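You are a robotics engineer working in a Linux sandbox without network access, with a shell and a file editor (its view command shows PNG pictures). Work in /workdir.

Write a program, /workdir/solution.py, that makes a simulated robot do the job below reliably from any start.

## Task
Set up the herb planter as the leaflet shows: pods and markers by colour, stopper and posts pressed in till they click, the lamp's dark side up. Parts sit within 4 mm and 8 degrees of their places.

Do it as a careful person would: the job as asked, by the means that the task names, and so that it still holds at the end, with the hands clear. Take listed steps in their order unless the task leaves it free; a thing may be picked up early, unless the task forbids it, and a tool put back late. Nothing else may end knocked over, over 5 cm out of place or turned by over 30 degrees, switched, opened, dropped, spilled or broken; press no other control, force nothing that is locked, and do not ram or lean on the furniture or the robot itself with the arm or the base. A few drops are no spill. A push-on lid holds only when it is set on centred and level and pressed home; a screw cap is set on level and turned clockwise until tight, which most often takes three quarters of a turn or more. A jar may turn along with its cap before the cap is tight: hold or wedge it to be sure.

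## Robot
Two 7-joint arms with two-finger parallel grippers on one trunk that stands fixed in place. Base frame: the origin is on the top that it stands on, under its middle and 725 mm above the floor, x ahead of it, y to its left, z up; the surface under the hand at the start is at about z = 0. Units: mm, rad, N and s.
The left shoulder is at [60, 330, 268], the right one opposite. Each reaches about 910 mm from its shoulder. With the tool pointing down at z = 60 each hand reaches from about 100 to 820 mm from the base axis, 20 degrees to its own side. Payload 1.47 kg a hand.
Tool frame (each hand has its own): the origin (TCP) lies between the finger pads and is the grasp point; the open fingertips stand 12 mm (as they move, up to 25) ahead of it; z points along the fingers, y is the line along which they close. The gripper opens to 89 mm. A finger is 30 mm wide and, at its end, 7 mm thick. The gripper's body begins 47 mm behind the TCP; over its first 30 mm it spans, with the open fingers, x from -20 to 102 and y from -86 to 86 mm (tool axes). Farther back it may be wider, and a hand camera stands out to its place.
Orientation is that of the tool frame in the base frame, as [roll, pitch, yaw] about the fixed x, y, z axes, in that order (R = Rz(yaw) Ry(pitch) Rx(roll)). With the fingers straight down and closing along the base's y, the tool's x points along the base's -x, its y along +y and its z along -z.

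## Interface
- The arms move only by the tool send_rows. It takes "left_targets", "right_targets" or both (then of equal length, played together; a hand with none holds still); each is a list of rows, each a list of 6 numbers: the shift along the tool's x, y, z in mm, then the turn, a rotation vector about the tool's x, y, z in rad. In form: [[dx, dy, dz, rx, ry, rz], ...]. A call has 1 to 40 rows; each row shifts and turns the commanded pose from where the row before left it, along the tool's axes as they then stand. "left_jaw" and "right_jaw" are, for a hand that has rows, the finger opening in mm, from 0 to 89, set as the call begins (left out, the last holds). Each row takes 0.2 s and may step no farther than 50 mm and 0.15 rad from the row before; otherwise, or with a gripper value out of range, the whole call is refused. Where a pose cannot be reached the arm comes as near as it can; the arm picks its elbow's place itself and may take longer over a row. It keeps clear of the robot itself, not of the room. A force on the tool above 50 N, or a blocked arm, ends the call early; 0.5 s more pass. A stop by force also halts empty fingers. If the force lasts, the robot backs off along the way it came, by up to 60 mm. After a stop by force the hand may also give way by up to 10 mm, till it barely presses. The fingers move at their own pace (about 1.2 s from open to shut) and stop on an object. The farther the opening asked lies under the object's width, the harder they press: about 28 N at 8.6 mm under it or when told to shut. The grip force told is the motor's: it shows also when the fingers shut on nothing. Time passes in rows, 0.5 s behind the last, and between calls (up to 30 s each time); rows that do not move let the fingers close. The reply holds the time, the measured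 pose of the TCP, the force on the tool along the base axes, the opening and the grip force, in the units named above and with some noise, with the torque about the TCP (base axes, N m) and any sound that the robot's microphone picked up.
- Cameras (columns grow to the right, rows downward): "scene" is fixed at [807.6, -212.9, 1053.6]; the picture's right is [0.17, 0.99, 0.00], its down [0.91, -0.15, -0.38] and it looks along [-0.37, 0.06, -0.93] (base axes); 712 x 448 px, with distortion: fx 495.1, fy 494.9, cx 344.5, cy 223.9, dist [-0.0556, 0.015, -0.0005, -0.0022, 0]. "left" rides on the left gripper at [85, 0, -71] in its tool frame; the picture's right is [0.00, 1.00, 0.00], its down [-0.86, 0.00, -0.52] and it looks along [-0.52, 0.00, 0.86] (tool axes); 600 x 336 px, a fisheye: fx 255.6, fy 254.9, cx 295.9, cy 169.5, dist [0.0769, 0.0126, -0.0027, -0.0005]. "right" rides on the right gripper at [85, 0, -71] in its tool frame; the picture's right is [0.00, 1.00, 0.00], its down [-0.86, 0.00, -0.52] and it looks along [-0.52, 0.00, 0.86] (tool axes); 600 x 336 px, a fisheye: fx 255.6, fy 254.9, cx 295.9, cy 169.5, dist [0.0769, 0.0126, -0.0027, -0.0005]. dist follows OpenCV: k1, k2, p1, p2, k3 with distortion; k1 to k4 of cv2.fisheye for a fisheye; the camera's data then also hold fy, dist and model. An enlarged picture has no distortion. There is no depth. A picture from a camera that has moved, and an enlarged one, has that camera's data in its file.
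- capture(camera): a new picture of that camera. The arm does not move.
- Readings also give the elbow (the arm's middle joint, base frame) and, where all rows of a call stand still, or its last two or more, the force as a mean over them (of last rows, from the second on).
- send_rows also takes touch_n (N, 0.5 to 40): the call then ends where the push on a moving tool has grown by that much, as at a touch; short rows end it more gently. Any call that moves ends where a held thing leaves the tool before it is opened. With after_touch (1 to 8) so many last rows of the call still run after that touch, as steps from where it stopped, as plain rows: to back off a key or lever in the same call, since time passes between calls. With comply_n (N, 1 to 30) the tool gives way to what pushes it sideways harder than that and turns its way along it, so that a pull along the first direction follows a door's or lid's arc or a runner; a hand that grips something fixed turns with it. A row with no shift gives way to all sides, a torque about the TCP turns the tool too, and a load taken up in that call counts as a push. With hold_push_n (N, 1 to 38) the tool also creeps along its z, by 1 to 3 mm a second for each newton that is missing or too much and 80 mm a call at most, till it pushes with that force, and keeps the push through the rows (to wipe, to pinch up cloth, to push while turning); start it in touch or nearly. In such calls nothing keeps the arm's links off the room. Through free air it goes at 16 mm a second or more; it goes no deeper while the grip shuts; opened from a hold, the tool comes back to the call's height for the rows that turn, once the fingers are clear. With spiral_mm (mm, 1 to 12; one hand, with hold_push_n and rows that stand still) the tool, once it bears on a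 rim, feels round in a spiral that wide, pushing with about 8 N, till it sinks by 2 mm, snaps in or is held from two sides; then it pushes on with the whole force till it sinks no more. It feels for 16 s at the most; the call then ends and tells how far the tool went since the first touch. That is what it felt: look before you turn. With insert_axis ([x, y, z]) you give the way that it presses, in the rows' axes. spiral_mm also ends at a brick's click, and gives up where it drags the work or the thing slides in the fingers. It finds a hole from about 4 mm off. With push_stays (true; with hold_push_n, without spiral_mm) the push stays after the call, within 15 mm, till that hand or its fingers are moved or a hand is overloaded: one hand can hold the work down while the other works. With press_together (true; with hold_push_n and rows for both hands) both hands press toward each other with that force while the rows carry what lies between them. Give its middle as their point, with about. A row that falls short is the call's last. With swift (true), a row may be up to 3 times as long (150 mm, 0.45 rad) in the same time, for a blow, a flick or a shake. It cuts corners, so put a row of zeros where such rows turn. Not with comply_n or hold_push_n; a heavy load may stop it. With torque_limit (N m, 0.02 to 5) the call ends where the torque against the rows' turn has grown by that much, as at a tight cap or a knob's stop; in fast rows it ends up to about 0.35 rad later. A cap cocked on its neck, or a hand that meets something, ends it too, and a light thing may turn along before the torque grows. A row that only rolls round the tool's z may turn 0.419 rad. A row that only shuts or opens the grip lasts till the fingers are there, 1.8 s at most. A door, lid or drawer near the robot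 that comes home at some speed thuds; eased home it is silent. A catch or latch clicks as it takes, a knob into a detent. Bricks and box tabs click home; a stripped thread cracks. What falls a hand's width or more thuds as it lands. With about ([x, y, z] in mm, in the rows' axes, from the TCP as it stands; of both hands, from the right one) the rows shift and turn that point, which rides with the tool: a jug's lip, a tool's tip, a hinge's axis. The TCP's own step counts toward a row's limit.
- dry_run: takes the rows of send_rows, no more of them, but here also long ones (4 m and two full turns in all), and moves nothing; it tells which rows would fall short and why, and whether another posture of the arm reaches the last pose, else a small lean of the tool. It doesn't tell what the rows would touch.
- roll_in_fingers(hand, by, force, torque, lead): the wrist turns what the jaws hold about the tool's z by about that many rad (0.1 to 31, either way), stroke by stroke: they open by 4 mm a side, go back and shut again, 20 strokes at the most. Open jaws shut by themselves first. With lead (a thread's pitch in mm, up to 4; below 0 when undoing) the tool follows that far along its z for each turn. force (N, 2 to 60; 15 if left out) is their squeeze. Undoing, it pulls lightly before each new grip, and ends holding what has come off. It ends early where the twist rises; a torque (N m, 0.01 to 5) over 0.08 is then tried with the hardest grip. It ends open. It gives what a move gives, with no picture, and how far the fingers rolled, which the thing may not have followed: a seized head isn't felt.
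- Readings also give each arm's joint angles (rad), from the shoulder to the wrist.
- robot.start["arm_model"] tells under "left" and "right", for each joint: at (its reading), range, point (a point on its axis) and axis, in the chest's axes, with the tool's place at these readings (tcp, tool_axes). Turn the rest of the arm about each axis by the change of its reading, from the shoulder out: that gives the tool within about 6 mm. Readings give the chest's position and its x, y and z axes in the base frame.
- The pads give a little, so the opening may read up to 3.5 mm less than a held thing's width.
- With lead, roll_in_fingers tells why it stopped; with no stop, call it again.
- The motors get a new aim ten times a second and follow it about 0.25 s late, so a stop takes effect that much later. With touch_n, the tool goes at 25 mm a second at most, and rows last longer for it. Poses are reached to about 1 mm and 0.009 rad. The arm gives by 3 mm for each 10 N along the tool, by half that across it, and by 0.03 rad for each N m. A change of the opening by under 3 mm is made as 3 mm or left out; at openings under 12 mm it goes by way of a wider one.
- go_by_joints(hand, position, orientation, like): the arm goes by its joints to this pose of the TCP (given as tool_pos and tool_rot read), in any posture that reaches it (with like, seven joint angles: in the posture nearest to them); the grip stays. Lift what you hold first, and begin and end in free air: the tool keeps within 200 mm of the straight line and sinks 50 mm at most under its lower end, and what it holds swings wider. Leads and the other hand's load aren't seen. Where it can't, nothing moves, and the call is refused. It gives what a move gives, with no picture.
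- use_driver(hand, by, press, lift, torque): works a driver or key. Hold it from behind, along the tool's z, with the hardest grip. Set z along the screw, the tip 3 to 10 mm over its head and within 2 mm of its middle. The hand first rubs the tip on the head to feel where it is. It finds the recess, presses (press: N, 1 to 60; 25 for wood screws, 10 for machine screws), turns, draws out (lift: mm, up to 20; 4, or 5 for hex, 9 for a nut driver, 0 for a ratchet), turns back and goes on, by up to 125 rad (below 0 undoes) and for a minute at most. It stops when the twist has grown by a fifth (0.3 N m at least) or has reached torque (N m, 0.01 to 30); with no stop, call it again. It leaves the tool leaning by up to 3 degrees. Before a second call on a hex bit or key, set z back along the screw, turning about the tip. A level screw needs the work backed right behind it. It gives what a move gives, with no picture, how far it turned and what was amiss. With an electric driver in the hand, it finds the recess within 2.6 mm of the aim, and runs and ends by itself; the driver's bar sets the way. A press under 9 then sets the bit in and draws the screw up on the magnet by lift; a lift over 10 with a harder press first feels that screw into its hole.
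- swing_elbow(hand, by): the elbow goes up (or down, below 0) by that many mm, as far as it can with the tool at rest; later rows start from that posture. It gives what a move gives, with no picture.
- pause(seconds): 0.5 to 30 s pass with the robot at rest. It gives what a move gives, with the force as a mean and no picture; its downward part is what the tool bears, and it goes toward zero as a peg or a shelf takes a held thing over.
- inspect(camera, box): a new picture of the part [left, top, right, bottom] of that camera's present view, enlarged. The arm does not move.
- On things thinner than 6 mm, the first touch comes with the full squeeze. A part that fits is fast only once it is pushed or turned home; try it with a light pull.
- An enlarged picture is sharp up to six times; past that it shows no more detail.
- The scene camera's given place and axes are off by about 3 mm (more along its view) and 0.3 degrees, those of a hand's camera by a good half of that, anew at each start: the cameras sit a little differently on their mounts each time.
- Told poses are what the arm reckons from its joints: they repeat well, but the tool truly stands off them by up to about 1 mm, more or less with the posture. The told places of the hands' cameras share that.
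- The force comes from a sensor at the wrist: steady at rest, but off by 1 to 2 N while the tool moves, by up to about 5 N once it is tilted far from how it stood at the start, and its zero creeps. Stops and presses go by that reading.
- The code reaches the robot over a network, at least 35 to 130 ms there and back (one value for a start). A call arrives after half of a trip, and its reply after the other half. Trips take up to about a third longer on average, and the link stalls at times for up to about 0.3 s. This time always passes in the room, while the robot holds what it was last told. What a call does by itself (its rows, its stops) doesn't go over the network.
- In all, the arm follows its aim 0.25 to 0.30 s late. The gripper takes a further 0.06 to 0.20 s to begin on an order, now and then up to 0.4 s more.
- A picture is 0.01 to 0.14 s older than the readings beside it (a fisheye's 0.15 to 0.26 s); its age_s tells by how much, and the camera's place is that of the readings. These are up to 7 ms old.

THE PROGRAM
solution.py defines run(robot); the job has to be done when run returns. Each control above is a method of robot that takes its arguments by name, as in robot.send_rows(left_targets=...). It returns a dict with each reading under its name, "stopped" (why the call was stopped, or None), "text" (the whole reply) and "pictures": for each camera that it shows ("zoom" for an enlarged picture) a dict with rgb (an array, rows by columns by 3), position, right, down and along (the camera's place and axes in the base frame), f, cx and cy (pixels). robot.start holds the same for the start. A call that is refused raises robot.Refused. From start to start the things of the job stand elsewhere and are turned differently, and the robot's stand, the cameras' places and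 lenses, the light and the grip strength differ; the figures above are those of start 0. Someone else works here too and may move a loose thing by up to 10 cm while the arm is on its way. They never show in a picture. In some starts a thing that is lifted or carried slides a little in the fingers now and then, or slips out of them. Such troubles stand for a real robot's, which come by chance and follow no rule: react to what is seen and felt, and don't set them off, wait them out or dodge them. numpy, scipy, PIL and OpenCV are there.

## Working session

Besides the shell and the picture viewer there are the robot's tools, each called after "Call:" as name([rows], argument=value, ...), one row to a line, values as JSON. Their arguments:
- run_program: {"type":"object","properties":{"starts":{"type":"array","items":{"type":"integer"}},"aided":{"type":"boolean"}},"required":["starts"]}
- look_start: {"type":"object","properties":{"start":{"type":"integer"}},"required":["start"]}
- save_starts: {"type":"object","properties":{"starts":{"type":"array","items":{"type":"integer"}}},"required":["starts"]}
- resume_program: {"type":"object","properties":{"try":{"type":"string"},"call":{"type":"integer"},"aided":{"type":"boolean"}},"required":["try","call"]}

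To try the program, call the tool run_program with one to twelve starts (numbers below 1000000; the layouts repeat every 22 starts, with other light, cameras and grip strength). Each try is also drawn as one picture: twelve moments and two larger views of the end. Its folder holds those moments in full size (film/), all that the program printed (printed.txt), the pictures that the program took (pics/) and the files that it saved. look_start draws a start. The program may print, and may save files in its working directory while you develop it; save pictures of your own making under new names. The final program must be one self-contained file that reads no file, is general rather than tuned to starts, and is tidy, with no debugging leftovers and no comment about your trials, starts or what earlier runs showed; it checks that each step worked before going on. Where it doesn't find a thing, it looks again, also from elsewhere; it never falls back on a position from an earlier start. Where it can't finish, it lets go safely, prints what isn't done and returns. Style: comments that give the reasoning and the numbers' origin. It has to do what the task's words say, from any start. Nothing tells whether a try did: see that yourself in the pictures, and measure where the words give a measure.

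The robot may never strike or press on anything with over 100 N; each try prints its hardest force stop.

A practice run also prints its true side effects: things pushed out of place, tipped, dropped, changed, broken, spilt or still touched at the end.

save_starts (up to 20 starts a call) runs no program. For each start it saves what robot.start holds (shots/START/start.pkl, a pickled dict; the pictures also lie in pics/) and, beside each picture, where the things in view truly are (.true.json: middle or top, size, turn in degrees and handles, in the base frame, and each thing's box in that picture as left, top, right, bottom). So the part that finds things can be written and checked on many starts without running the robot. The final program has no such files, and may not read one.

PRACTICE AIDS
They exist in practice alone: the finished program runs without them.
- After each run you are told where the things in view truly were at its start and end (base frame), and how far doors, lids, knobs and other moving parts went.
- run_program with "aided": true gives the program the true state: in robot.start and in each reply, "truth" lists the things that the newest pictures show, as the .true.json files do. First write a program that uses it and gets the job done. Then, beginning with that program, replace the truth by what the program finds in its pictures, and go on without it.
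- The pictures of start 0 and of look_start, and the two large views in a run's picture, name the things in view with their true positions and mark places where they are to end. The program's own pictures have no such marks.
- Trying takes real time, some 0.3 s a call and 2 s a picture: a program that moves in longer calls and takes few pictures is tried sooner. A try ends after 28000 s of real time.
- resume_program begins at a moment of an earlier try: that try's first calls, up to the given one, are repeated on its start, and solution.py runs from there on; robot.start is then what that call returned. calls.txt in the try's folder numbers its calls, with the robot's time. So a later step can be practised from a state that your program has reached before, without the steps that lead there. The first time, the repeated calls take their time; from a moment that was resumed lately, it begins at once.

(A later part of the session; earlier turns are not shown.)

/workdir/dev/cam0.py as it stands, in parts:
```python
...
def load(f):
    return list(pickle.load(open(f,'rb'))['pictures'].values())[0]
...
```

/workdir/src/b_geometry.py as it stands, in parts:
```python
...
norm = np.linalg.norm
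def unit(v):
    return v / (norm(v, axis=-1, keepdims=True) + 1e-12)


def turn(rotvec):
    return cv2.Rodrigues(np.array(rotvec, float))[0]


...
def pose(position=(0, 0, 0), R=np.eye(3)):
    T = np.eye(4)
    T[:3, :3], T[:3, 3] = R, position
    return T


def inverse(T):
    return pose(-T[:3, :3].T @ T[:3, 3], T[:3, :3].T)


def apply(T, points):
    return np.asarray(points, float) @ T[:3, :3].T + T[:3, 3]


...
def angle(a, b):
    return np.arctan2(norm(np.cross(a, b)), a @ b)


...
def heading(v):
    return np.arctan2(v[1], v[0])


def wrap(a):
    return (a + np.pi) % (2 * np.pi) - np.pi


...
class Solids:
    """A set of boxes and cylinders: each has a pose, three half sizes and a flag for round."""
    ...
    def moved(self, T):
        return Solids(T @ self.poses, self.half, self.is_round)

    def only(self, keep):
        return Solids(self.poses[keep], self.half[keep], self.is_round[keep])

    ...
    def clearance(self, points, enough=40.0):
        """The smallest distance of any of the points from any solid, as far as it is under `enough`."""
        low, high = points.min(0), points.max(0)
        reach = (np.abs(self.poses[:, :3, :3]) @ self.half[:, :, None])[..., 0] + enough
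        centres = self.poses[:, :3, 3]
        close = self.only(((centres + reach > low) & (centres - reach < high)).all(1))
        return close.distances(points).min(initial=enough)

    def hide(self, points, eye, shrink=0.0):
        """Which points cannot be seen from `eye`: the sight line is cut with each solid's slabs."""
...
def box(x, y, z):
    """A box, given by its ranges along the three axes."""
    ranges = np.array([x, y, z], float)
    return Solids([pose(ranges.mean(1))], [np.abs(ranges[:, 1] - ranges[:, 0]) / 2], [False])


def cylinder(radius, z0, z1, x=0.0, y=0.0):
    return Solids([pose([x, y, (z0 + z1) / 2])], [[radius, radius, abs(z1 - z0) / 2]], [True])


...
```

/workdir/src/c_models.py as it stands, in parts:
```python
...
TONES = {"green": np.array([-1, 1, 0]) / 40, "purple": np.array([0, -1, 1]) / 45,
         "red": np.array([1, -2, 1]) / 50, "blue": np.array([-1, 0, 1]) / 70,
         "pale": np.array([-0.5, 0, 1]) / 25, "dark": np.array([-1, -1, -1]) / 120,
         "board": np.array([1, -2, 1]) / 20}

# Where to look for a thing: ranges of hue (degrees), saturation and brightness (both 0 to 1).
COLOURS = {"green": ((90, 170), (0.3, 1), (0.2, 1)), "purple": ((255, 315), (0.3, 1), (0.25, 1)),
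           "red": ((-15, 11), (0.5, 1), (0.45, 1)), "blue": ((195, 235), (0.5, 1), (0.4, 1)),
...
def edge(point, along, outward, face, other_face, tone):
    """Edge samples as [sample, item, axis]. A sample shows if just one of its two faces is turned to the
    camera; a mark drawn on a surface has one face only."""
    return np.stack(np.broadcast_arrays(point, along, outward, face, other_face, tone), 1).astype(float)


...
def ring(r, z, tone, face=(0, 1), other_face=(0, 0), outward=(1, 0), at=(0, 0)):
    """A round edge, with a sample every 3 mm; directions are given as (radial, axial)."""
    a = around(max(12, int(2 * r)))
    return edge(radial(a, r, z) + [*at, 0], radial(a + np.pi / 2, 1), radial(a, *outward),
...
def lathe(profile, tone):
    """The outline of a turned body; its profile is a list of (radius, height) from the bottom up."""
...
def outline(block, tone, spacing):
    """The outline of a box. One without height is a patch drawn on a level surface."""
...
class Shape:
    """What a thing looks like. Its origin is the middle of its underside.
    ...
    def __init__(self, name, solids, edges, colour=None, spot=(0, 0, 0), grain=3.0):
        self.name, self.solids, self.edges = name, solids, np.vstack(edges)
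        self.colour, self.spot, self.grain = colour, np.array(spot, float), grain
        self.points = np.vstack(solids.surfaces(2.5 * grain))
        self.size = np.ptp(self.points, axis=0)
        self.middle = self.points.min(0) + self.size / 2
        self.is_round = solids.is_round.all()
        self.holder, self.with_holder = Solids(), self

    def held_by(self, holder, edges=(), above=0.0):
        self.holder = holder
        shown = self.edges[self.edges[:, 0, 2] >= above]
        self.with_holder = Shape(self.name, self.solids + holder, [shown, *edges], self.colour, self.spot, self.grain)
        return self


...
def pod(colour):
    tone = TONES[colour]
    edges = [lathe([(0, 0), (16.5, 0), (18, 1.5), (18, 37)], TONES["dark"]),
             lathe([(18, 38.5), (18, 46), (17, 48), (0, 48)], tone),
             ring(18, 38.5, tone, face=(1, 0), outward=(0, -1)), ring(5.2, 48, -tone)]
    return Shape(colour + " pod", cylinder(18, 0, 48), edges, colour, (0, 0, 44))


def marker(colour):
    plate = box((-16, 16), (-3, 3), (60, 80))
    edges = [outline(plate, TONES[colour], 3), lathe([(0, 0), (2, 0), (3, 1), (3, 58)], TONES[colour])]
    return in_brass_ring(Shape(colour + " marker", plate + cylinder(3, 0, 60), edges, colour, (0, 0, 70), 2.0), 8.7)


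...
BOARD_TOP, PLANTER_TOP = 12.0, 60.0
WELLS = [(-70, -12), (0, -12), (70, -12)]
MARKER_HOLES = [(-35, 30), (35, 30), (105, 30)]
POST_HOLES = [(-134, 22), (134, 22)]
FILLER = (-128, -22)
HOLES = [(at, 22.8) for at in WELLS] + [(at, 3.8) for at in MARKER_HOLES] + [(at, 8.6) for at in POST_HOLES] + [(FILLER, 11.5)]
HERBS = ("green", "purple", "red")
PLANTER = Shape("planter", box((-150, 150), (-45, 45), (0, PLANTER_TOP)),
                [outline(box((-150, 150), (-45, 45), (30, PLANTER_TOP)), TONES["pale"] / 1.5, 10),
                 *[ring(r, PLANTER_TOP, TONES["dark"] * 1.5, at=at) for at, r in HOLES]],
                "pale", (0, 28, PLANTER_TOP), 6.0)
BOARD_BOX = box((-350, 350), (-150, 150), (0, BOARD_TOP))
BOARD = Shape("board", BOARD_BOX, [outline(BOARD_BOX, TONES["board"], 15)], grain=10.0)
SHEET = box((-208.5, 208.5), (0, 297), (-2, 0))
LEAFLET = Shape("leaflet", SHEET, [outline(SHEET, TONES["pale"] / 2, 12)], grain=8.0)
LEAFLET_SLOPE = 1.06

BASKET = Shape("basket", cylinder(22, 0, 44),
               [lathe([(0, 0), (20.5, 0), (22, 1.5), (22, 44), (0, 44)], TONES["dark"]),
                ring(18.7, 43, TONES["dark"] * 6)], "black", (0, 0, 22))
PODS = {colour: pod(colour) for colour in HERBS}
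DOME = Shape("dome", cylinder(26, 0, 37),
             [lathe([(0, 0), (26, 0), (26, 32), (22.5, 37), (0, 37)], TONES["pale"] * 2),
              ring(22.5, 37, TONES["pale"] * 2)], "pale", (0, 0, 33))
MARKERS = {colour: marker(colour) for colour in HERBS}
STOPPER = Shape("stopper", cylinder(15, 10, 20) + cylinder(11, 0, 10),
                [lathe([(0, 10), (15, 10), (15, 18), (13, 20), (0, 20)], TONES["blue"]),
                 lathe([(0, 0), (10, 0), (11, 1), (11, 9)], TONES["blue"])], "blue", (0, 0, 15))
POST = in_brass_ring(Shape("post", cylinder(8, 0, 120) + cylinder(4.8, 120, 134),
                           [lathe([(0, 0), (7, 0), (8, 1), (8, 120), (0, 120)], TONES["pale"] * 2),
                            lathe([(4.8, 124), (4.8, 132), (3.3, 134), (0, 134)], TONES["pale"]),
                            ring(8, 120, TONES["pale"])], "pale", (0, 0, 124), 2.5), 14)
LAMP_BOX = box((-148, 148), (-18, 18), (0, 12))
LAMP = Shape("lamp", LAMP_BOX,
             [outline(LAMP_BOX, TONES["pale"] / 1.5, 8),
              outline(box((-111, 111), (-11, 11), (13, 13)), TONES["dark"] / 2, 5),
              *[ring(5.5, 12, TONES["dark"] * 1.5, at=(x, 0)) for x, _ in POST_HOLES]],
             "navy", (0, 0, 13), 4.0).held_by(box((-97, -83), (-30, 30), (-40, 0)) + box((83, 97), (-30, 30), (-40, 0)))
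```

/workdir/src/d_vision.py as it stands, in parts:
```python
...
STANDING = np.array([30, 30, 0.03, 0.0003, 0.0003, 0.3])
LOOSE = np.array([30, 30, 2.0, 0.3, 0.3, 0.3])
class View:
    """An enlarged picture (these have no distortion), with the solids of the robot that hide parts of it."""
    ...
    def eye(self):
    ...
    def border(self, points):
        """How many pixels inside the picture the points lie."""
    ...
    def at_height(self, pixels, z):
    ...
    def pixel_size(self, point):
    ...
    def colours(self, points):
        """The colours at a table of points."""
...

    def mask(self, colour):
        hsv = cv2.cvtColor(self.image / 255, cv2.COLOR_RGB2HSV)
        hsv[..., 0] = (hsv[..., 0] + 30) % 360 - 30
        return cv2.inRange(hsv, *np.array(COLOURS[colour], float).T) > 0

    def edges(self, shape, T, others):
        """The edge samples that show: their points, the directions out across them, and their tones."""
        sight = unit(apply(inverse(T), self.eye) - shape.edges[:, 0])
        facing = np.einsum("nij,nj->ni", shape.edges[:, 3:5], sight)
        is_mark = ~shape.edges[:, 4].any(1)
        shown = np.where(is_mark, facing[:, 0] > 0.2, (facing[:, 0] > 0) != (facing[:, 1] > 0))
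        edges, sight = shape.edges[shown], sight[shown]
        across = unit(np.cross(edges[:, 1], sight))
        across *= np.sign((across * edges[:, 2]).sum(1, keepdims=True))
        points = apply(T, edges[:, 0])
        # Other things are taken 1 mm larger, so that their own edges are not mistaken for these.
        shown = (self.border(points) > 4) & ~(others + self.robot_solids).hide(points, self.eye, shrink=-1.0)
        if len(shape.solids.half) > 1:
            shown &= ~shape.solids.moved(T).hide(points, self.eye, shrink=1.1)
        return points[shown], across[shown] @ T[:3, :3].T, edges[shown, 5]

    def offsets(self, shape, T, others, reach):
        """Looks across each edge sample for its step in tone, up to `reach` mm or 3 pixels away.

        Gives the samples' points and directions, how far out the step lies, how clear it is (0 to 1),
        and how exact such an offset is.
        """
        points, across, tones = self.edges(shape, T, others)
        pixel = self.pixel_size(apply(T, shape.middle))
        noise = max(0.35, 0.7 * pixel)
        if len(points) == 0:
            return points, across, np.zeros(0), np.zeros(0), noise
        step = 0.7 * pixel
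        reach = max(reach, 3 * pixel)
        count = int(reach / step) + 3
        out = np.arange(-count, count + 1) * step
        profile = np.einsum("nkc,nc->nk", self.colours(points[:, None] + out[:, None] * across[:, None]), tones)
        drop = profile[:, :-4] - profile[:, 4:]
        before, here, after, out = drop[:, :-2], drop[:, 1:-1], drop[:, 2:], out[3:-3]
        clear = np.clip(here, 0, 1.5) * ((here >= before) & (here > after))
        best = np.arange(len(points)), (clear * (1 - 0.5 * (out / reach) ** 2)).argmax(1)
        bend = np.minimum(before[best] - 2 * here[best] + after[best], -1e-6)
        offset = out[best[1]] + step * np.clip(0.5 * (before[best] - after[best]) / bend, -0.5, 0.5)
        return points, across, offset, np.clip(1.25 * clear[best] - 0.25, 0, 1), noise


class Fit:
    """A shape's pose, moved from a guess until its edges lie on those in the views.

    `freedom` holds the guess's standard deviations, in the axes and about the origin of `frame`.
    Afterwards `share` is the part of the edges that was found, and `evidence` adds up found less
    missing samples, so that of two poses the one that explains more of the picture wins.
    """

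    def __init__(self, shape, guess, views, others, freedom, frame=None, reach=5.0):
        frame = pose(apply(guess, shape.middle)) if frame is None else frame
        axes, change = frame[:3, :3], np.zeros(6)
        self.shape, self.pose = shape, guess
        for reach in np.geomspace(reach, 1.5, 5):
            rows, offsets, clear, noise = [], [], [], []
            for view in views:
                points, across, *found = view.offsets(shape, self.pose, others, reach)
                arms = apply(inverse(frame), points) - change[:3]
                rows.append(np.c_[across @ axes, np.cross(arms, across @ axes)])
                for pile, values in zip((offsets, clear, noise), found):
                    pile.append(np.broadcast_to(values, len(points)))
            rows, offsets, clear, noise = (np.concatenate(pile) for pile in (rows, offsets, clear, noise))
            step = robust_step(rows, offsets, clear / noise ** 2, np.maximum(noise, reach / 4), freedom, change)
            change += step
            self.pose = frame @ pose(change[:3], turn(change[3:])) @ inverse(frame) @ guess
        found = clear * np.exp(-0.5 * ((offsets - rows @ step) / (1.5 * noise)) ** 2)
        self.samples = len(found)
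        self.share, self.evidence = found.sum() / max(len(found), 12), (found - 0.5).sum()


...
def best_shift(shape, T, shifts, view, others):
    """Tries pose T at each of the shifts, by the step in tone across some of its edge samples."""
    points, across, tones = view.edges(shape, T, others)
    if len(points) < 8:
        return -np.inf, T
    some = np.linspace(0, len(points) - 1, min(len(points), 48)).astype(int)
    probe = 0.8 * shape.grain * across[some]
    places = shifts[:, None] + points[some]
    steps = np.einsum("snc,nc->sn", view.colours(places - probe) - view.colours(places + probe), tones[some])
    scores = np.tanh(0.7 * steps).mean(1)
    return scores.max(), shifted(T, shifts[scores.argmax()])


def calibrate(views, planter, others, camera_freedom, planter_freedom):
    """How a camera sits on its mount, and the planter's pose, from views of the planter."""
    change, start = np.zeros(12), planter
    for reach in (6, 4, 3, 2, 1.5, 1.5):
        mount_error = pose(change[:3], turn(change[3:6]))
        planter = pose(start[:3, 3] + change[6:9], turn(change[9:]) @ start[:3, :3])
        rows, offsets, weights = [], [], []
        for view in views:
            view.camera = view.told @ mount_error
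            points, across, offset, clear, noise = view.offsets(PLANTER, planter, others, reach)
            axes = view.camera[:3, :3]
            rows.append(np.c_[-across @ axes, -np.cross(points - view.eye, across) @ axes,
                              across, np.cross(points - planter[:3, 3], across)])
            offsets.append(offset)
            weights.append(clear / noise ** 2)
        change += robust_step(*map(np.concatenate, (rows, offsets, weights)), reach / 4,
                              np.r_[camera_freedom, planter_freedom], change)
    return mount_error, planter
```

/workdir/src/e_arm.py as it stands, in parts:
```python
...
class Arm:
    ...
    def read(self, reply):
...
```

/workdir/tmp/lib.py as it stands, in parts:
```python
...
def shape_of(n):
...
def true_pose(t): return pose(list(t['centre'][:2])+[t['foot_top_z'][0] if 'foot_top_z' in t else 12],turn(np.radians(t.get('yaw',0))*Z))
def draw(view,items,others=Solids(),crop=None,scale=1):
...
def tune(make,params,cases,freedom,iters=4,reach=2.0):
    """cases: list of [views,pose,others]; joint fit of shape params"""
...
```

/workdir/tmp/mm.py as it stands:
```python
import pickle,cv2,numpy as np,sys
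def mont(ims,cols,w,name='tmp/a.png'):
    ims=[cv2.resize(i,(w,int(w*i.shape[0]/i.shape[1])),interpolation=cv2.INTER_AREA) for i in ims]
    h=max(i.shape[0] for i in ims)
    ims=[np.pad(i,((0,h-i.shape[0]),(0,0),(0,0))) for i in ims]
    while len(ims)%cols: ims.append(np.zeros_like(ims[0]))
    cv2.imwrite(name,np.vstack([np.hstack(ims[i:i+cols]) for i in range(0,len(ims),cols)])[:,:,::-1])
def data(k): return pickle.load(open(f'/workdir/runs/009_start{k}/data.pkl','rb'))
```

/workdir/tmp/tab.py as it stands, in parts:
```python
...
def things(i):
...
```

```bash
cd /workdir && python3 - <<'E'
import re
s=open('src/c_models.py').read()
s=s.replace('''lathe([(0, 0), (16.5, 0), (18, 1.5), (18, 37)], TONES["dark"]),
             lathe([(18, 38.5), (18, 46), (17, 48), (0, 48)], tone),
             ring(18, 38.5, tone, face=(1, 0), outward=(0, -1)), ring(5.2, 48, -tone)]''','''lathe([(0, 0), (16, 0), (18, 2), (18, 37)], TONES["dark"]),
             lathe([(17.8, 38), (17.8, 46), (17, 48), (0, 48)], tone),
             ring(17.8, 38, tone, face=(1, 0), outward=(0, -1)), ring(5, 48, -tone)]''')
s=s.replace('''edges = [outline(plate, TONES[colour], 3), lathe([(0, 0), (2, 0), (3, 1), (3, 58)], TONES[colour])]''','''edges = [outline(box((-15.7, 15.7), (-2.3, 2.3), (60.3, 79.7)), TONES[colour], 3),  # its edges are rounded
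             lathe([(0, 0), (2, 0), (2.9, 1), (2.9, 58)], TONES[colour])]''')
s=s.replace('''HOLES = [(at, 22.8) for at in WELLS] + [(at, 3.8) for at in MARKER_HOLES] + [(at, 8.6) for at in POST_HOLES] + [(FILLER, 11.5)]''','''HOLES = [(at, r) for places, r in ((WELLS, 22.7), (MARKER_HOLES, 3.5), (POST_HOLES, 8.3), ([FILLER], 11.2))
         for at in places]''')
s=s.replace('box((-148, 148), (-18, 18), (0, 12))','box((-148, 148), (-18, 18), (0, 12.5))').replace('box((-111, 111), (-11, 11), (13, 13))','box((-110, 110), (-11.9, 11.9), (13, 13))').replace('ring(5.5, 12,','ring(5.4, 12.5,')
s=s.replace('''(20.5, 0), (22, 1.5), (22, 44), (0, 44)''','''(20, 0), (22, 2), (22, 44), (0, 44)''').replace('ring(18.7, 43,','ring(19, 42,')
s=s.replace('''(26, 0), (26, 32), (22.5, 37)''','''(25.7, 0), (25.7, 33), (22.5, 37)''').replace('ring(22.5, 37,','ring(23.1, 35,').replace('4.8','4.9')
s=s.replace('''        self.holder, self.with_holder = Solids(), self
''','''        self.holder, self.with_holder, self.bare = Solids(), self, self
''').replace('''self.spot, self.grain)
        return self''','''self.spot, self.grain)
        self.with_holder.bare, self.with_holder.middle = self, self.middle
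        return self''')
s=s.rstrip()+'''


class Thing:
    """A shape at a pose; `seat` is its place on the planter once it has been put there."""

    def __init__(self, shape, T):
        self.shape, self.pose, self.seat = shape, T, None

    @property
    def kind(self):
        return self.shape.bare

    @property
    def middle(self):
        return apply(self.pose, self.shape.middle)

    @property
    def solids(self):
        return self.shape.solids.moved(self.pose)

    @property
    def tilt(self):
        return angle(self.pose[:3, 2], Z)

    def margin(self, points):
        """How far inside its outline the points lie, seen from above."""
        return (self.shape.size[:2] / 2 - np.abs(apply(inverse(self.pose), points)[..., :2])).min(-1)


'''
open('src/c_models.py','w').write(s)
s=open('src/d_vision.py').read()
s=s.replace('class Fit:','class Fit(Thing):').replace('''        self.shape, self.pose = shape, guess
''','''        super().__init__(shape, guess)
''')
s=s.replace('def calibrate(','''def best_fit(shape, guesses, views, others, freedom, count=4):
    """Fits the best few of the (score, pose) guesses and keeps the one with the most evidence."""
    guesses = sorted(guesses, key=lambda guess: -guess[0])[:count]
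    fits = [Fit(shape, T, views, others, freedom, reach=2 * shape.grain) for _, T in guesses]
    return max(fits, key=lambda fit: fit.evidence)


def turns_about_z(shape, R=np.eye(3), span=2 * np.pi):
    """R turned about the vertical in steps that move the shape's ends by about two grains."""
    if shape.is_round and abs(R[2, 2]) > 0.99:
        return [R]
    count = int(np.ceil(span * shape.size.max() / 2 / (2.5 * shape.grain)))
    return [turn(a * Z) @ R for a in np.arange(count) * span / count]


def blobs(view, mask, spacing):
    """The pixels of each patch of a mask, thinned out to about `spacing` mm."""
    count, labels, stats, middles = cv2.connectedComponentsWithStats(
        cv2.dilate(mask.astype(np.uint8), np.ones((5, 5), np.uint8)))
    for label in range(1, count):
        left, top, width, height, area = stats[label]
        step = spacing / view.pixel_size(view.at_height(middles[[label]], 40)[0])
        grid = np.mgrid[left:left + width - 1:step, top:top + height - 1:step].reshape(2, -1).T
        grid = grid[labels[grid[:, 1].round().astype(int), grid[:, 0].round().astype(int)] == label]
        if len(grid) >= 6 and area > 50:
            yield grid


def find_planter(view):
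    seeds = [view.at_height(pixels, BOARD_TOP + PLANTER_TOP) for pixels in blobs(view, view.mask("pale"), 6)]
    seeds = [places[(places[:, 0] > 0) & (norm(places, axis=1) < 1000)] for places in seeds]
    guesses = [best_shift(PLANTER, pose(places.mean(0) - R @ PLANTER.spot, R), places - places.mean(0), view, Solids())
               for places in seeds if len(places) > 150 for R in turns_about_z(PLANTER)]
    return best_fit(PLANTER, guesses, [view], Solids(), STANDING, 8) if guesses else None


def find_around(shape, centre, reach, turns, view, others):
    """Looks for a large thing at all places within `reach` of a point."""
    steps = np.arange(-reach, reach + 1, shape.grain)
    shifts = np.array(list(itertools.product(steps, steps, [0.0])))
    guesses = [best_shift(shape, pose(centre, R), shifts, view, others) for R in turns]
    return best_fit(shape, guesses, [view], others, STANDING)


def find_part(kind, pixels, views, supports, others):
    """The best reading of a patch of colour in the first view as a part that stands, leans or lies."""
    view = views[0]

    def guesses(shape, R, supports):
        turns = turns_about_z(shape, R, np.pi if R[2, 2] > 0.99 else 2 * np.pi)
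        height = shape.spot @ R[2] - (shape.points @ R[2]).min()
        places = view.at_height(pixels, height)
        for support in supports:
            higher = view.at_height(pixels, height + support.pose[2, 3] + support.shape.size[2])
            places = np.where(support.margin(higher)[:, None] > 0, higher, places)
        middle = places.mean(0)
        return [best_shift(shape, pose(middle - R @ shape.spot, R), places - middle, view, others) for R in turns]

    standing = best_fit(kind.with_holder, guesses(kind.with_holder, np.eye(3), supports), views, others, STANDING)
    if standing.share > 0.8 and standing.evidence > 25:
        return standing
    fallen = [guess for tilt in ((0,) if kind is LAMP else (0, np.pi / 2, np.pi))
              for guess in guesses(kind, turn(tilt * X), supports)]
    if kind.is_round and kind is not POST:
        fallen += guesses(kind, turn(0.38 * X), [])  # half on the board, half on the table
    loose = best_fit(kind, fallen, views, others, LOOSE, 6)
    nearly_standing = loose.tilt < 0.1 and abs(loose.middle[2] - standing.middle[2]) < 4
    return standing if standing.evidence > loose.evidence - (15 if nearly_standing else 3) else loose


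def calibrate(''')
open('src/d_vision.py','w').write(s)
E
cat >> tmp/lib.py <<'E'
import json
def loadpic(f):
    j=json.load(open(f[:-4]+'.json')); j['rgb']=cv2.imread(f)[:,:,::-1]; return j
def undist(p):
    K=np.array([[p['f'],0,p['cx']],[0,p['fy'],p['cy']],[0,0,1]]); K2=K.copy(); K2[1,1]=p['f']
    q=dict(p); q['rgb']=cv2.undistort(np.ascontiguousarray(p['rgb']),K,np.array(p['dist']),None,K2); return q
E
cat runs/009_start1/pics/00[56]*.json; ls runs/009_start1/pics
cat > tmp/t4.py <<'E'
from lib import *
from tab import things
ims=[];bc=[];lc=[]
for k in (0,1,3,4,9,14,16,17,18,19,20,21):
    fs=sorted(glob.glob(f'runs/009_start{k}/pics/*.png')); sc=loadpic([f for f in fs if 'scene' in f][1])
    tiles=[p for p in map(loadpic,[f for f in fs if 'zoom' in f][:12]) if p['rgb'].shape[1]==712]
    truth=things(k); t0=time.time()
    ov=View(undist(sc),np.eye(4),Solids()); V=[View(p,np.eye(4),Solids()) for p in tiles]
    P=find_planter(ov); t1=time.time(); Pt=true_pose([t for t in truth if t['name']=='herb planter'][0])
    B=find_around(BOARD,P.middle*[1,1,0],160,turns_about_z(BOARD,span=np.pi),ov,P.solids)
    if B.pose[:3,1]@B.middle>0: B.pose=B.pose@pose(R=turn(np.pi*Z))
    t2=time.time()
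    L=find_around(LEAFLET,apply(B.pose,[0,220,0]),250,[B.pose[:3,:3]@turn(a*Z)@turn(LEAFLET_SLOPE*X) for a in np.arange(-.6,.61,.05)],ov,P.solids)
    Lt=true_pose([t for t in truth if t['name']=='grow lamp'][0])
    print(k,(P.pose-Pt)[:2,3],round(wrap(heading(P.pose[:,0])-heading(Pt[:,0])),3),round(P.share,2),'board',(inverse(Lt)@B.pose)[:2,3],round(heading((inverse(Lt)@B.pose)[:,0]),3),round(B.share,2),'leaf',(inverse(Lt)@L.pose)[:2,3],round(heading((inverse(Lt)@L.pose)[:,0]),3),round(L.share,2),np.diff([t0,t1,t2,time.time()]))
    ims.append(draw(ov,[(t.shape,t.pose) for t in (P,B,L)])); bc.append([[ov]+V,B.pose,P.solids]); lc.append([[ov]+V,L.pose,P.solids])
mont(ims,3,640)
tune(lambda a,b:Shape('board',BOARD_BOX,[outline(box((-a,a),(-b,b),(0,12)),TONES['board'],15)],grain=10),dict(a=350,b=151),bc,[30,30,2,.003,.003,.3],reach=10)
tune(lambda a,b:Shape('leaf',SHEET,[outline(box((-a,a),(0,b),(-2,0)),TONES['pale']/2,12)],grain=10),dict(a=208.5,b=297),lc,[30,30,2,.03,.03,.3],reach=10)
print(np.array([[angle(c[1][:3,2],Z),c[1][2,3]] for c in lc]).T)
E
python3 tmp/t4.py
```

```text
{"position": [1562.2, -299.1, 925.7], "right": [0.092, 0.9958, 0.0], "down": [0.5853, -0.0541, -0.809], "along": [-0.8056, 0.0745, -0.5878], "f": 586.1, "cx": 344.5, "cy": 223.9, "fy": 585.8, "dist": [-0.0556, 0.015, -0.0005, -0.0022, 0], "model": "radial", "age_s": 0.047}{"position": [1562.2, -299.1, 925.7], "right": [0.092, 0.9958, 0.0], "down": [0.5853, -0.0541, -0.809], "along": [-0.8056, 0.0745, -0.5878], "f": 1601.4, "cx": 584.4, "cy": 148.2, "age_s": 0.037}000_left.json
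000_left.png
000_right.json
000_right.png
000_scene.json
000_scene.png
005_scene.json
005_scene.png
006_zoom.json
006_zoom.png
007_zoom.json
007_zoom.png
008_zoom.json
008_zoom.png
009_zoom.json
009_zoom.png
0 [-5.88 -0.5 ] 0.006 0.96 board [ 13.45 -84.73] 0.006 0.54 leaf [-130.03  132.72] -0.153 0.52 [6.23 0.29 0.75]
1 [-2.63  2.68] 0.007 0.91 board [ 17.85 -89.88] 0.008 0.43 leaf [-98.25 130.21] 0.231 0.53 [4.14 0.28 0.63]
3 [ 4.35 -3.81] -0.011 0.95 board [  6.8  -93.24] -0.01 0.41 leaf [ -7.76 113.86] -0.015 0.6 [2.52 0.3  0.76]
4 [-0.22 -2.36] 0.004 0.89 board [-11.25 -89.56] 0.003 0.46 leaf [-17.16 133.3 ] 0.037 0.33 [2.81 0.38 0.79]
9 [-0.14 -7.32] -0.003 0.96 board [-16.16 -83.69] -0.002 0.5 leaf [-94.43 147.95] -0.04 0.45 [3.59 0.29 0.67]
14 [ 1.29 -5.12] 0.004 0.93 board [-14.31 -91.24] 0.005 0.51 leaf [ 80.2  108.59] 0.047 0.72 [3.3  0.3  0.65]
16 [-0.56  6.71] 0.0 0.92 board [ -4.99 -89.01] 0.001 0.37 leaf [-8.98 89.98] -0.04 0.51 [3.33 0.26 0.61]
17 [-3.32  0.42] 0.002 0.89 board [ -9.46 -86.58] 0.001 0.48 leaf [-30.18 140.59] -0.042 0.7 [1.89 0.33 0.63]
18 [-1.08 -1.36] -0.007 0.94 board [ 10.57 -88.51] -0.006 0.56 leaf [-80.34 142.42] 0.133 0.51 [4.42 0.67 1.34]
19 [2.97 4.7 ] -0.002 0.95 board [ -4.65 -93.12] -0.001 0.48 leaf [ 67.15 134.46] 0.057 0.58 [3.41 0.27 0.63]
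20 [-3.43  5.45] -0.005 0.9 board [ 17.44 -86.32] -0.006 0.46 leaf [ 18.34 117.7 ] -0.043 0.59 [2.48 0.33 0.62]
21 [-3.86 -3.45] -0.003 0.93 board [  9.26 -83.97] -0.002 0.46 leaf [-75.12 140.28] 0.029 0.36 [2.84 0.29 0.64]
board 12 share [0.41 0.51 0.64] a=348.52±0.69 b=150.75±0.10
leaf 12 share [0.72 0.92 0.97] a=209.61±0.16 b=299.19±0.49
[[ 1.05  1.04  1.04  1.06  1.04  1.08  1.04  1.06  1.05  1.03  1.05  1.05]
 [ 9.22  8.56  5.53 -0.44 11.47  8.6   6.97  7.85  9.32 10.46  9.88 16.72]]
```

View /workdir/tmp/a.png

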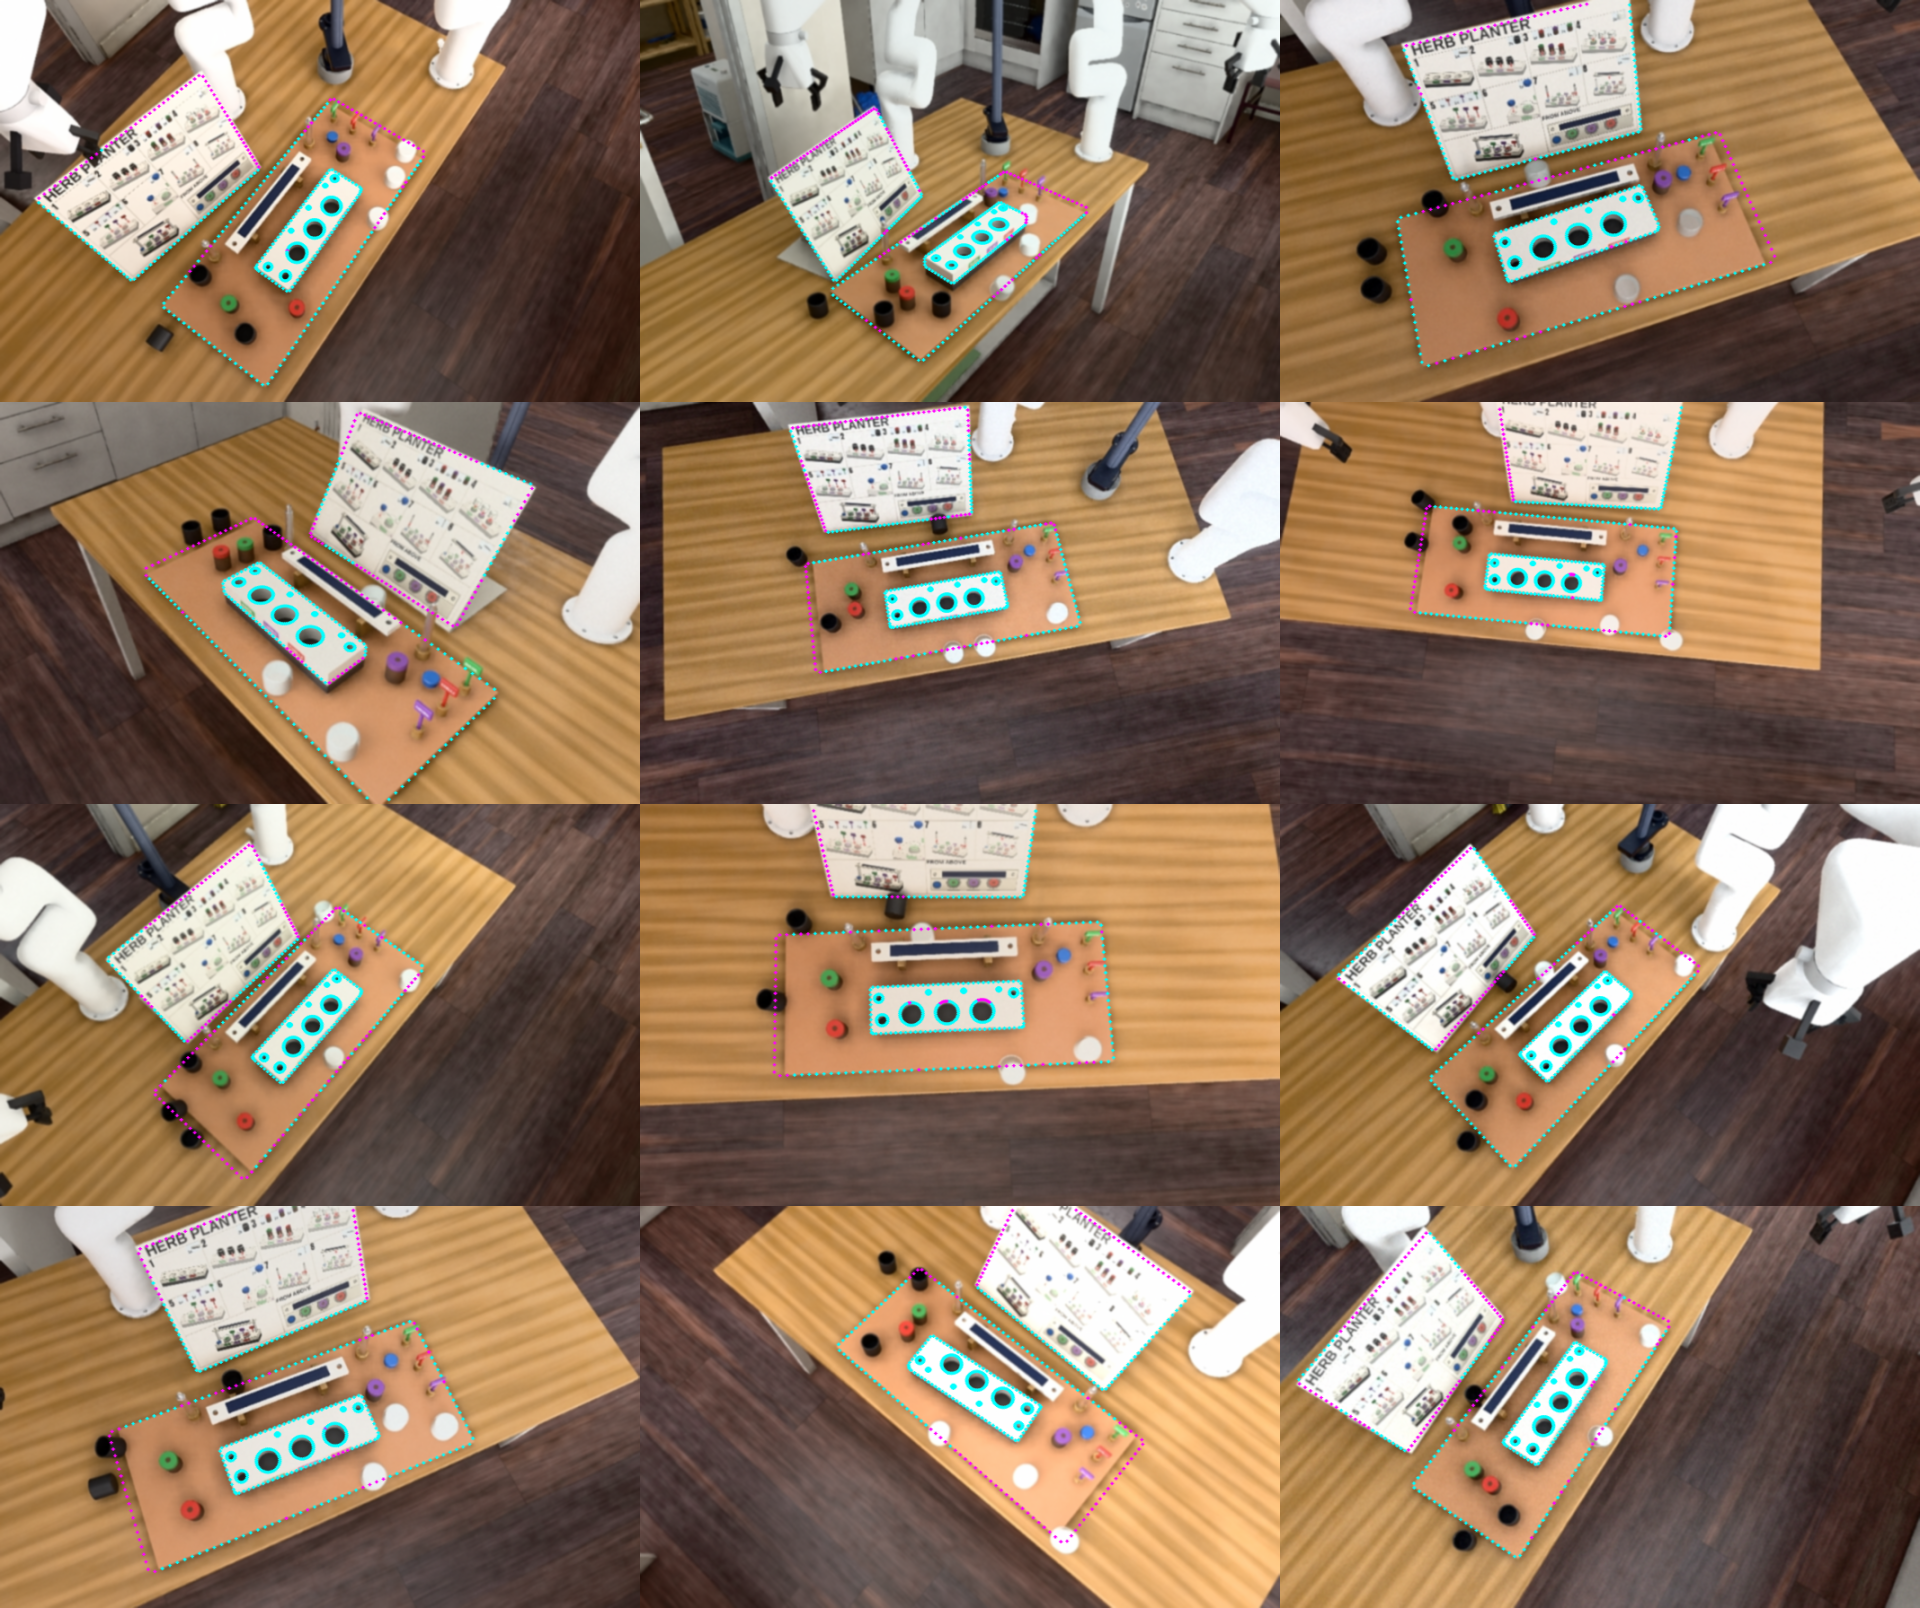

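```bash
cd /workdir && python3 - <<'E'
s=open('src/c_models.py').read()
s=s.replace('''camera; a mark drawn on a surface has one face only."""
    return np.stack(np.broadcast_arrays(point, along, outward, face, other_face, tone), 1).astype(float)''','''camera; a mark drawn on a surface has one face only. Of a pair of tones, either will do."""
    tones = np.broadcast_to(tone, (2, 3))
    return np.stack(np.broadcast_arrays(point, along, outward, face, other_face, *tones), 1).astype(float)''')
s=s.replace('(-350, 350), (-150, 150)','(-340, 340), (-150, 150)').replace('box((-208.5, 208.5), (0, 297), (-2, 0))','box((-210, 210), (10, 309), (-2, 0))').replace('LEAFLET_SLOPE = 1.06','LEAFLET_SLOPE = np.pi / 3')
s=s.replace('''(8, 120), (0, 120)], TONES["pale"] * 2),''','''(8, 120), (0, 120)], PALE_OR_DARK),''').replace('''(3.3, 134), (0, 134)], TONES["pale"]),''','''(3.3, 134), (0, 134)], PALE_OR_DARK),''')
s=s.replace('''
# Where to look''','''PALE_OR_DARK = np.array([TONES["pale"], TONES["dark"]]) * 2  # metal mirrors whatever lies round it

# Where to look''')
open('src/c_models.py','w').write(s)
s=open('src/d_vision.py').read()
s=s.replace("edges[shown, 5]","edges[shown, 5:].transpose(0, 2, 1)")
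s=s.replace('''profile = np.einsum("nkc,nc->nk", self.colours(points[:, None] + out[:, None] * across[:, None]), tones)
        drop = profile[:, :-4] - profile[:, 4:]''','''profile = self.colours(points[:, None] + out[:, None] * across[:, None]) @ tones
        drop = (profile[:, :-4] - profile[:, 4:]).max(2)''')
s=s.replace('''    probe = 0.8 * shape.grain * across[some]
    places = shifts[:, None] + points[some]
    steps = np.einsum("snc,nc->sn", view.colours(places - probe) - view.colours(places + probe), tones[some])
    scores = np.tanh(0.7 * steps).mean(1)''','''    probe = 0.8 * shape.grain * across[some]
    inside, outside = (view.colours_when_shifted(points[some] + side * probe, shifts) for side in (-1, 1))
    steps = (inside - outside) @ tones[some].astype(np.float32)
    scores = np.tanh(0.7 * np.maximum(steps[..., 0], steps[..., 1])).mean(0)''')
s=s.replace('''    def mask(self''','''    def colours_when_shifted(self, points, shifts):
        """The same as [point, shift]. Searches spend their time here, hence the single precision."""
        points, shifts = (np.float32(v @ self.camera[:3, :3]).T for v in (points - self.eye, shifts))
        x, y, z = points[:, :, None] + np.ascontiguousarray(shifts)[:, None]
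        scale, (cx, cy) = float(self.focal) / z, self.centre.tolist()
        return cv2.remap(self.image, x * scale + cx, y * scale + cy, cv2.INTER_NEAREST,
                         borderMode=cv2.BORDER_REPLICATE)

    def mask(self''')
a=s.index('def find_part'); b=s.index('def calibrate(')
s=s[:a]+s[b:]
s=s.rstrip()+'''


KIT = {LAMP: 1, BASKET: 3, **dict.fromkeys(PODS.values(), 1), STOPPER: 1, **dict.fromkeys(MARKERS.values(), 1),
       DOME: 3, POST: 2}
TABLE = box((-1500, 1500), (-1500, 1500), (-200, 0))
MAST = cylinder(62, 0, 210) + cylinder(30, 210, 1000)
SURE, LIKELY = 0.75, 0.55  # shares of a part's edges that have to be found


class World:
    """What is known to stand on the table."""

    def __init__(self, planter, board, leaflet, table_outline):
        self.planter, self.board, self.leaflet, self.table_outline = planter, board, leaflet, table_outline
        self.parts, self.empty_holders = [], Solids()

    def solids(self, *without):
        things = [self.planter, self.leaflet, *self.parts]
        return sum((thing.solids for thing in things if thing not in without), self.empty_holders + MAST)

    def missing(self, kind):
        return KIT[kind] - sum(part.kind is kind for part in self.parts)

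    def on_table(self, points, margin):
        corners = self.table_outline
        inward = unit(np.cross(Z, np.roll(corners, -1, 0) - corners))
        return (points @ inward.T - (corners * inward).sum(1)).min(1) > margin

    def guesses(self, shape, R, view, pixels, others, raised=True):
        """For each turn of R about the vertical, the best of the places where the pixels could show the shape."""
        height = shape.spot @ R[2] - (shape.points @ R[2]).min()
        places = view.at_height(pixels, height)
        for support in (self.board, self.planter) if raised else ():
            higher = view.at_height(pixels, height + support.pose[2, 3] + support.shape.size[2])
            places = np.where(support.margin(higher)[:, None] > 0, higher, places)
        middle = places.mean(0)
        return [best_shift(shape, pose(middle - R @ shape.spot, R), places - middle, view, others)
                for R in turns_about_z(shape, R, np.pi if R[2, 2] > 0.99 else 2 * np.pi)]

    def standing(self, kind, views, pixels, others):
        shape = kind.with_holder
        return best_fit(shape, self.guesses(shape, np.eye(3), views[0], pixels, others), views, others, STANDING)

    def anyhow(self, kind, views, pixels, others):
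        """The best reading of some pixels of the first view as a part that stands, leans or lies."""
        standing = self.standing(kind, views, pixels, others)
        guesses = [guess for tilt in ((0,) if kind is LAMP else (0, np.pi / 2, np.pi))
                   for guess in self.guesses(kind, turn(tilt * X), views[0], pixels, others)]
        if kind.is_round and kind is not POST:  # half on the board, half on the table
            guesses += self.guesses(kind, turn(0.38 * X), views[0], pixels, others, raised=False)
        loose = best_fit(kind, guesses, views, others, LOOSE, 8)
        nearly_standing = loose.tilt < 0.1 and abs(loose.middle[2] - standing.middle[2]) < 4
        return standing if standing.evidence > loose.evidence - (15 if nearly_standing else 3) else loose

    def unexplained(self, kind, view, pixels, others):
        """Those of the pixels that lie over the table, in reach, and do not show a known thing."""
        places = view.at_height(pixels, BOARD_TOP + kind.spot[2] - kind.with_holder.points[:, 2].min())
        keep = self.on_table(places, -60) & (norm(places, axis=1) < 1150)
        keep[keep] = ~(others + view.robot_solids).hide(places[keep], view.eye, shrink=-3.0)
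        return pixels[keep][::1 + keep.sum() // 20000]

    def patches(self, kind, views):
        """The patches in a part's colour, each from a view that shows it well."""
        for view in views:
            for pixels in blobs(view, view.mask(kind.colour), kind.grain):
                pixels = self.unexplained(kind, view, pixels, self.solids())
                if len(pixels) >= 6:
                    places = view.at_height(pixels, BOARD_TOP + kind.middle[2])
                    if (view.border(places) >= np.max([other.border(places) for other in views], 0)).any():
                        yield view, pixels

    def search(self, views):
        """Adds the missing parts that the views show: first those that surely stand, then the others."""
        for read, enough in ((self.standing, SURE), (self.anyhow, LIKELY)):
            for kind in filter(self.missing, KIT):
                found = [(read(kind, [view], pixels, self.solids()), view, pixels)
                         for view, pixels in self.patches(kind, views)]
                while found and self.missing(kind):
                    found.sort(key=lambda entry: entry[0].evidence)
                    part, view, pixels = found.pop()
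                    if part.share < enough or part.samples < 20:
                        continue
                    if self.solids().clearance(part.middle[None]) > 0:
                        self.parts.append(part)
                        rest = self.unexplained(kind, view, pixels, self.solids())
                        if len(rest) >= 6:
                            found.append((read(kind, [view], rest, self.solids()), view, rest))


def find_world(view):
    """The planter, the board under it, the leaflet behind that, and the table's outline; None if unsure."""
    planter = find_planter(view)
    if planter is None or planter.share < LIKELY:
        return None
    board = find_around(BOARD, planter.middle * [1, 1, 0], 200, turns_about_z(BOARD, span=np.pi), view, planter.solids)
    if board.pose[:3, 1] @ board.middle > 0:
        board.pose = board.pose @ pose(R=turn(np.pi * Z))  # its y now points to the robot's side
    turns = [board.pose[:3, :3] @ turn(a * Z) @ turn(LEAFLET_SLOPE * X) for a in np.arange(-0.6, 0.61, 0.05)]
    leaflet = find_around(LEAFLET, apply(board.pose, [0, 220, 0]), 250, turns, view, planter.solids)
    wood = cv2.morphologyEx(view.mask("wood").astype(np.uint8), cv2.MORPH_OPEN, np.ones((5, 5), np.uint8))
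    contour = max(cv2.findContours(wood, cv2.RETR_EXTERNAL, cv2.CHAIN_APPROX_SIMPLE)[0], key=cv2.contourArea)
    hull = cv2.convexHull(view.at_height(contour[:, 0], 0)[:, :2].astype(np.float32))[:, 0]
    return World(planter, board, leaflet, np.c_[hull, np.zeros(len(hull))])


'''
open('src/d_vision.py','w').write(s)
E
cat >> tmp/lib.py <<'E'
def report(W,truth):
    out=[]; left=list(W.parts)
    for t in truth:
        if t['name']=='herb planter': continue
        c=[p for p in left if p.kind is shape_of(t['name'])]
        p=min(c,key=lambda p:norm(p.middle-t['centre']),default=None)
        if p is None or norm(p.middle-t['centre'])>25: out.append(f"MISSED {t['name']} {t['centre']} tilt {t['tilt']}"); continue
        left.remove(p); e=norm(p.middle-t['centre'])
        if e>4 or abs(np.degrees(p.tilt)-t['tilt'])>5 or p.share<.65: out.append(f"{p.kind.name} e{e:.0f} tilt {np.degrees(p.tilt):.0f}/{t['tilt']} s{p.share:.2f}")
    return '; '.join(out+[f"extra {p.kind.name} {apply(inverse(W.board.pose),p.middle).round()} t{p.tilt:.1f} s{p.share:.2f}" for p in left])
E
cat > tmp/t4.py <<'E'
from lib import *
from tab import things
ims=[];bc=[]
for k in (0,1,3,4,9,14,16,17,18,19,20,21):
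    fs=sorted(glob.glob(f'runs/009_start{k}/pics/*.png')); sc=loadpic([f for f in fs if 'scene' in f][1])
    tiles=[p for p in map(loadpic,[f for f in fs if 'zoom' in f][:12]) if p['rgb'].shape[1]==712]
    truth=things(k); t0=time.time()
    ov=View(undist(sc),np.eye(4),Solids()); V=[View(p,np.eye(4),Solids()) for p in tiles]
    Pt=true_pose([t for t in truth if t['name']=='herb planter'][0])
    E,_=calibrate([ov]+V,Pt,Solids(),[3,3,5]+[.005]*3,[.1]*3+[.001]*3)
    W=find_world(ov); t1=time.time()
    W.search(V)
    print(k,report(W,truth),np.diff([t0,t1,time.time()]).round(1))
    ims.append(draw(ov,[(t.shape,t.pose) for t in W.parts+[W.board]])); bc.append([[ov]+V,W.board.pose,W.solids()])
    pickle.dump(dict(leaflet=W.leaflet.pose,board=W.board.pose,table=W.table_outline),open(f'tmp/fix{k}.pkl','wb'))
mont(ims,3,640)
tune(lambda a,b:Shape('board',BOARD_BOX,[outline(box((-a,a),(-b,b),(0,12)),TONES['board'],15)],grain=10),dict(a=340,b=151),bc,[30,30,2,.003,.003,.3],reach=10)
E
python3 tmp/t4.py
```

```text
0 dome e3 tilt 171/0 s0.87; MISSED seed basket [666.0, -527.0, 21.0] tilt 90; dome e3 tilt 168/0 s0.90; dome e3 tilt 168/0 s0.89; red marker e6 tilt 9/0 s0.79; post e0 tilt 0/0 s0.62; extra post [200. 114.  79.] t0.0 s0.66 [ 1.8 13. ]
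1 purple pod e13 tilt 2/0 s0.77; dome e1 tilt 7/0 s0.73; stopper e15 tilt 25/0 s0.79; MISSED lamp post [561.0, -370.0, 79.0] tilt 0; extra post [ 27. 255.   8.] t1.6 s1.00; extra post [-207.  643.    8.] t1.5 s0.66 [1.1 6.8]
3 dome e3 tilt 98/27 s0.94; dome e5 tilt 4/0 s0.70; red pod e7 tilt 1/0 s0.77; dome e2 tilt 171/0 s0.79; MISSED lamp post [380.0, -209.0, 79.0] tilt 0; extra post [200. 114.  79.] t0.0 s0.59; extra post [158. 136.  20.] t1.7 s0.73 [0.8 7.6]
4 basket e5 tilt 177/0 s0.89; MISSED seedling dome [366.0, 9.0, 31.0] tilt 0; basket e5 tilt 176/0 s0.87; dome e2 tilt 163/0 s0.91; basket e4 tilt 173/0 s0.91; dome e1 tilt 167/0 s0.84; extra dome [-203.  233.   26.] t1.3 s0.98; extra post [-274.  197.    8.] t1.5 s0.88 [0.8 7.6]
9 dome e9 tilt 25/22 s0.79; dome e3 tilt 171/0 s0.79; MISSED lamp post [573.0, -389.0, 79.0] tilt 0; extra post [200. 114.  79.] t0.0 s0.60; extra post [106. 214.  67.] t0.1 s0.60 [0.9 9.7]
14 dome e7 tilt 168/16 s0.97; dome e1 tilt 178/0 s0.92; dome e8 tilt 165/19 s0.91; MISSED lamp post [380.0, -330.0, 79.0] tilt 0; extra post [201. 114.  79.] t0.0 s0.57; extra post [291.  91.  79.] t0.2 s0.57 [0.9 8.3]
16 basket e6 tilt 2/0 s0.76; dome e1 tilt 97/20 s0.86; dome e3 tilt 170/0 s0.83; dome e1 tilt 171/0 s0.84; red marker e7 tilt 9/0 s0.78; MISSED lamp post [380.0, -230.0, 79.0] tilt 0; extra post [200. 114.  79.] t0.0 s0.71 [0.9 9.2]
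17 basket e6 tilt 23/21 s0.81; dome e1 tilt 172/0 s0.89; basket e1 tilt 90/90 s0.63; MISSED lamp post [380.0, -180.0, 79.0] tilt 0; extra post [ 121. -139.   79.] t3.1 s0.80; extra post [200. 114.  79.] t0.0 s0.62 [0.7 7.7]
18 dome e1 tilt 0/0 s0.64; dome e2 tilt 169/0 s0.87; dome e13 tilt 175/0 s0.80; post e2 tilt 0/0 s0.63; extra post [200. 114.  79.] t0.0 s0.71 [ 1.5 13.3]
19 dome e2 tilt 173/0 s0.82; dome e1 tilt 172/0 s0.82; dome e1 tilt 175/0 s0.80; post e1 tilt 0/0 s0.59; extra post [200. 114.  79.] t0.0 s0.62 [0.8 9.3]
20 dome e1 tilt 177/0 s0.95; dome e6 tilt 166/16 s0.96; dome e13 tilt 175/0 s0.79; post e1 tilt 0/0 s0.61; extra post [200. 115.  79.] t0.0 s0.64 [ 0.9 11.3]
21 dome e3 tilt 168/0 s0.86; dome e1 tilt 95/20 s0.87; MISSED lamp post [512.0, -254.0, 79.0] tilt 0; extra post [ -21. -144.   67.] t2.9 s0.87; extra post [ 382. -211.    8.] t1.7 s0.70 [ 1.1 12.4]
board 12 share [0.55 0.66 0.77] a=340.56±0.21 b=150.26±0.10
```

```bash
cd /workdir && cat > tmp/t5.py <<'E'
from lib import *
ims=[];im2=[]
def crop(v,c,r):
    u=v.pixels(np.array(c,float)); n=int(r/v.pixel_size(np.array(c,float)))
    return cv2.resize(cv2.getRectSubPix(v.image.astype(np.uint8),(2*n,2*n),(float(u[0]),float(u[1]))),(200,200),interpolation=cv2.INTER_CUBIC)
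for k in (0,3,4,16,17,20,21):
    d=data(k); V=[View(x['pic'],np.eye(4),Solids()) for x in d['D'] if x['tag']=='tile']
    for w,r in(('dome',42),('post',70)):
      for x in d['D']:
        if x['tag']=='hover' and w in x['thing']['name']:
            c=np.array(x['thing']['centre']); v=max(V,key=lambda v:v.border(c))
            ims+=[crop(v,c,r),crop(View(x['pic'],np.eye(4),Solids()),c,r*.9)]
mont(ims,10,190)
E
python3 tmp/t5.py
```

```text
(no output)
```

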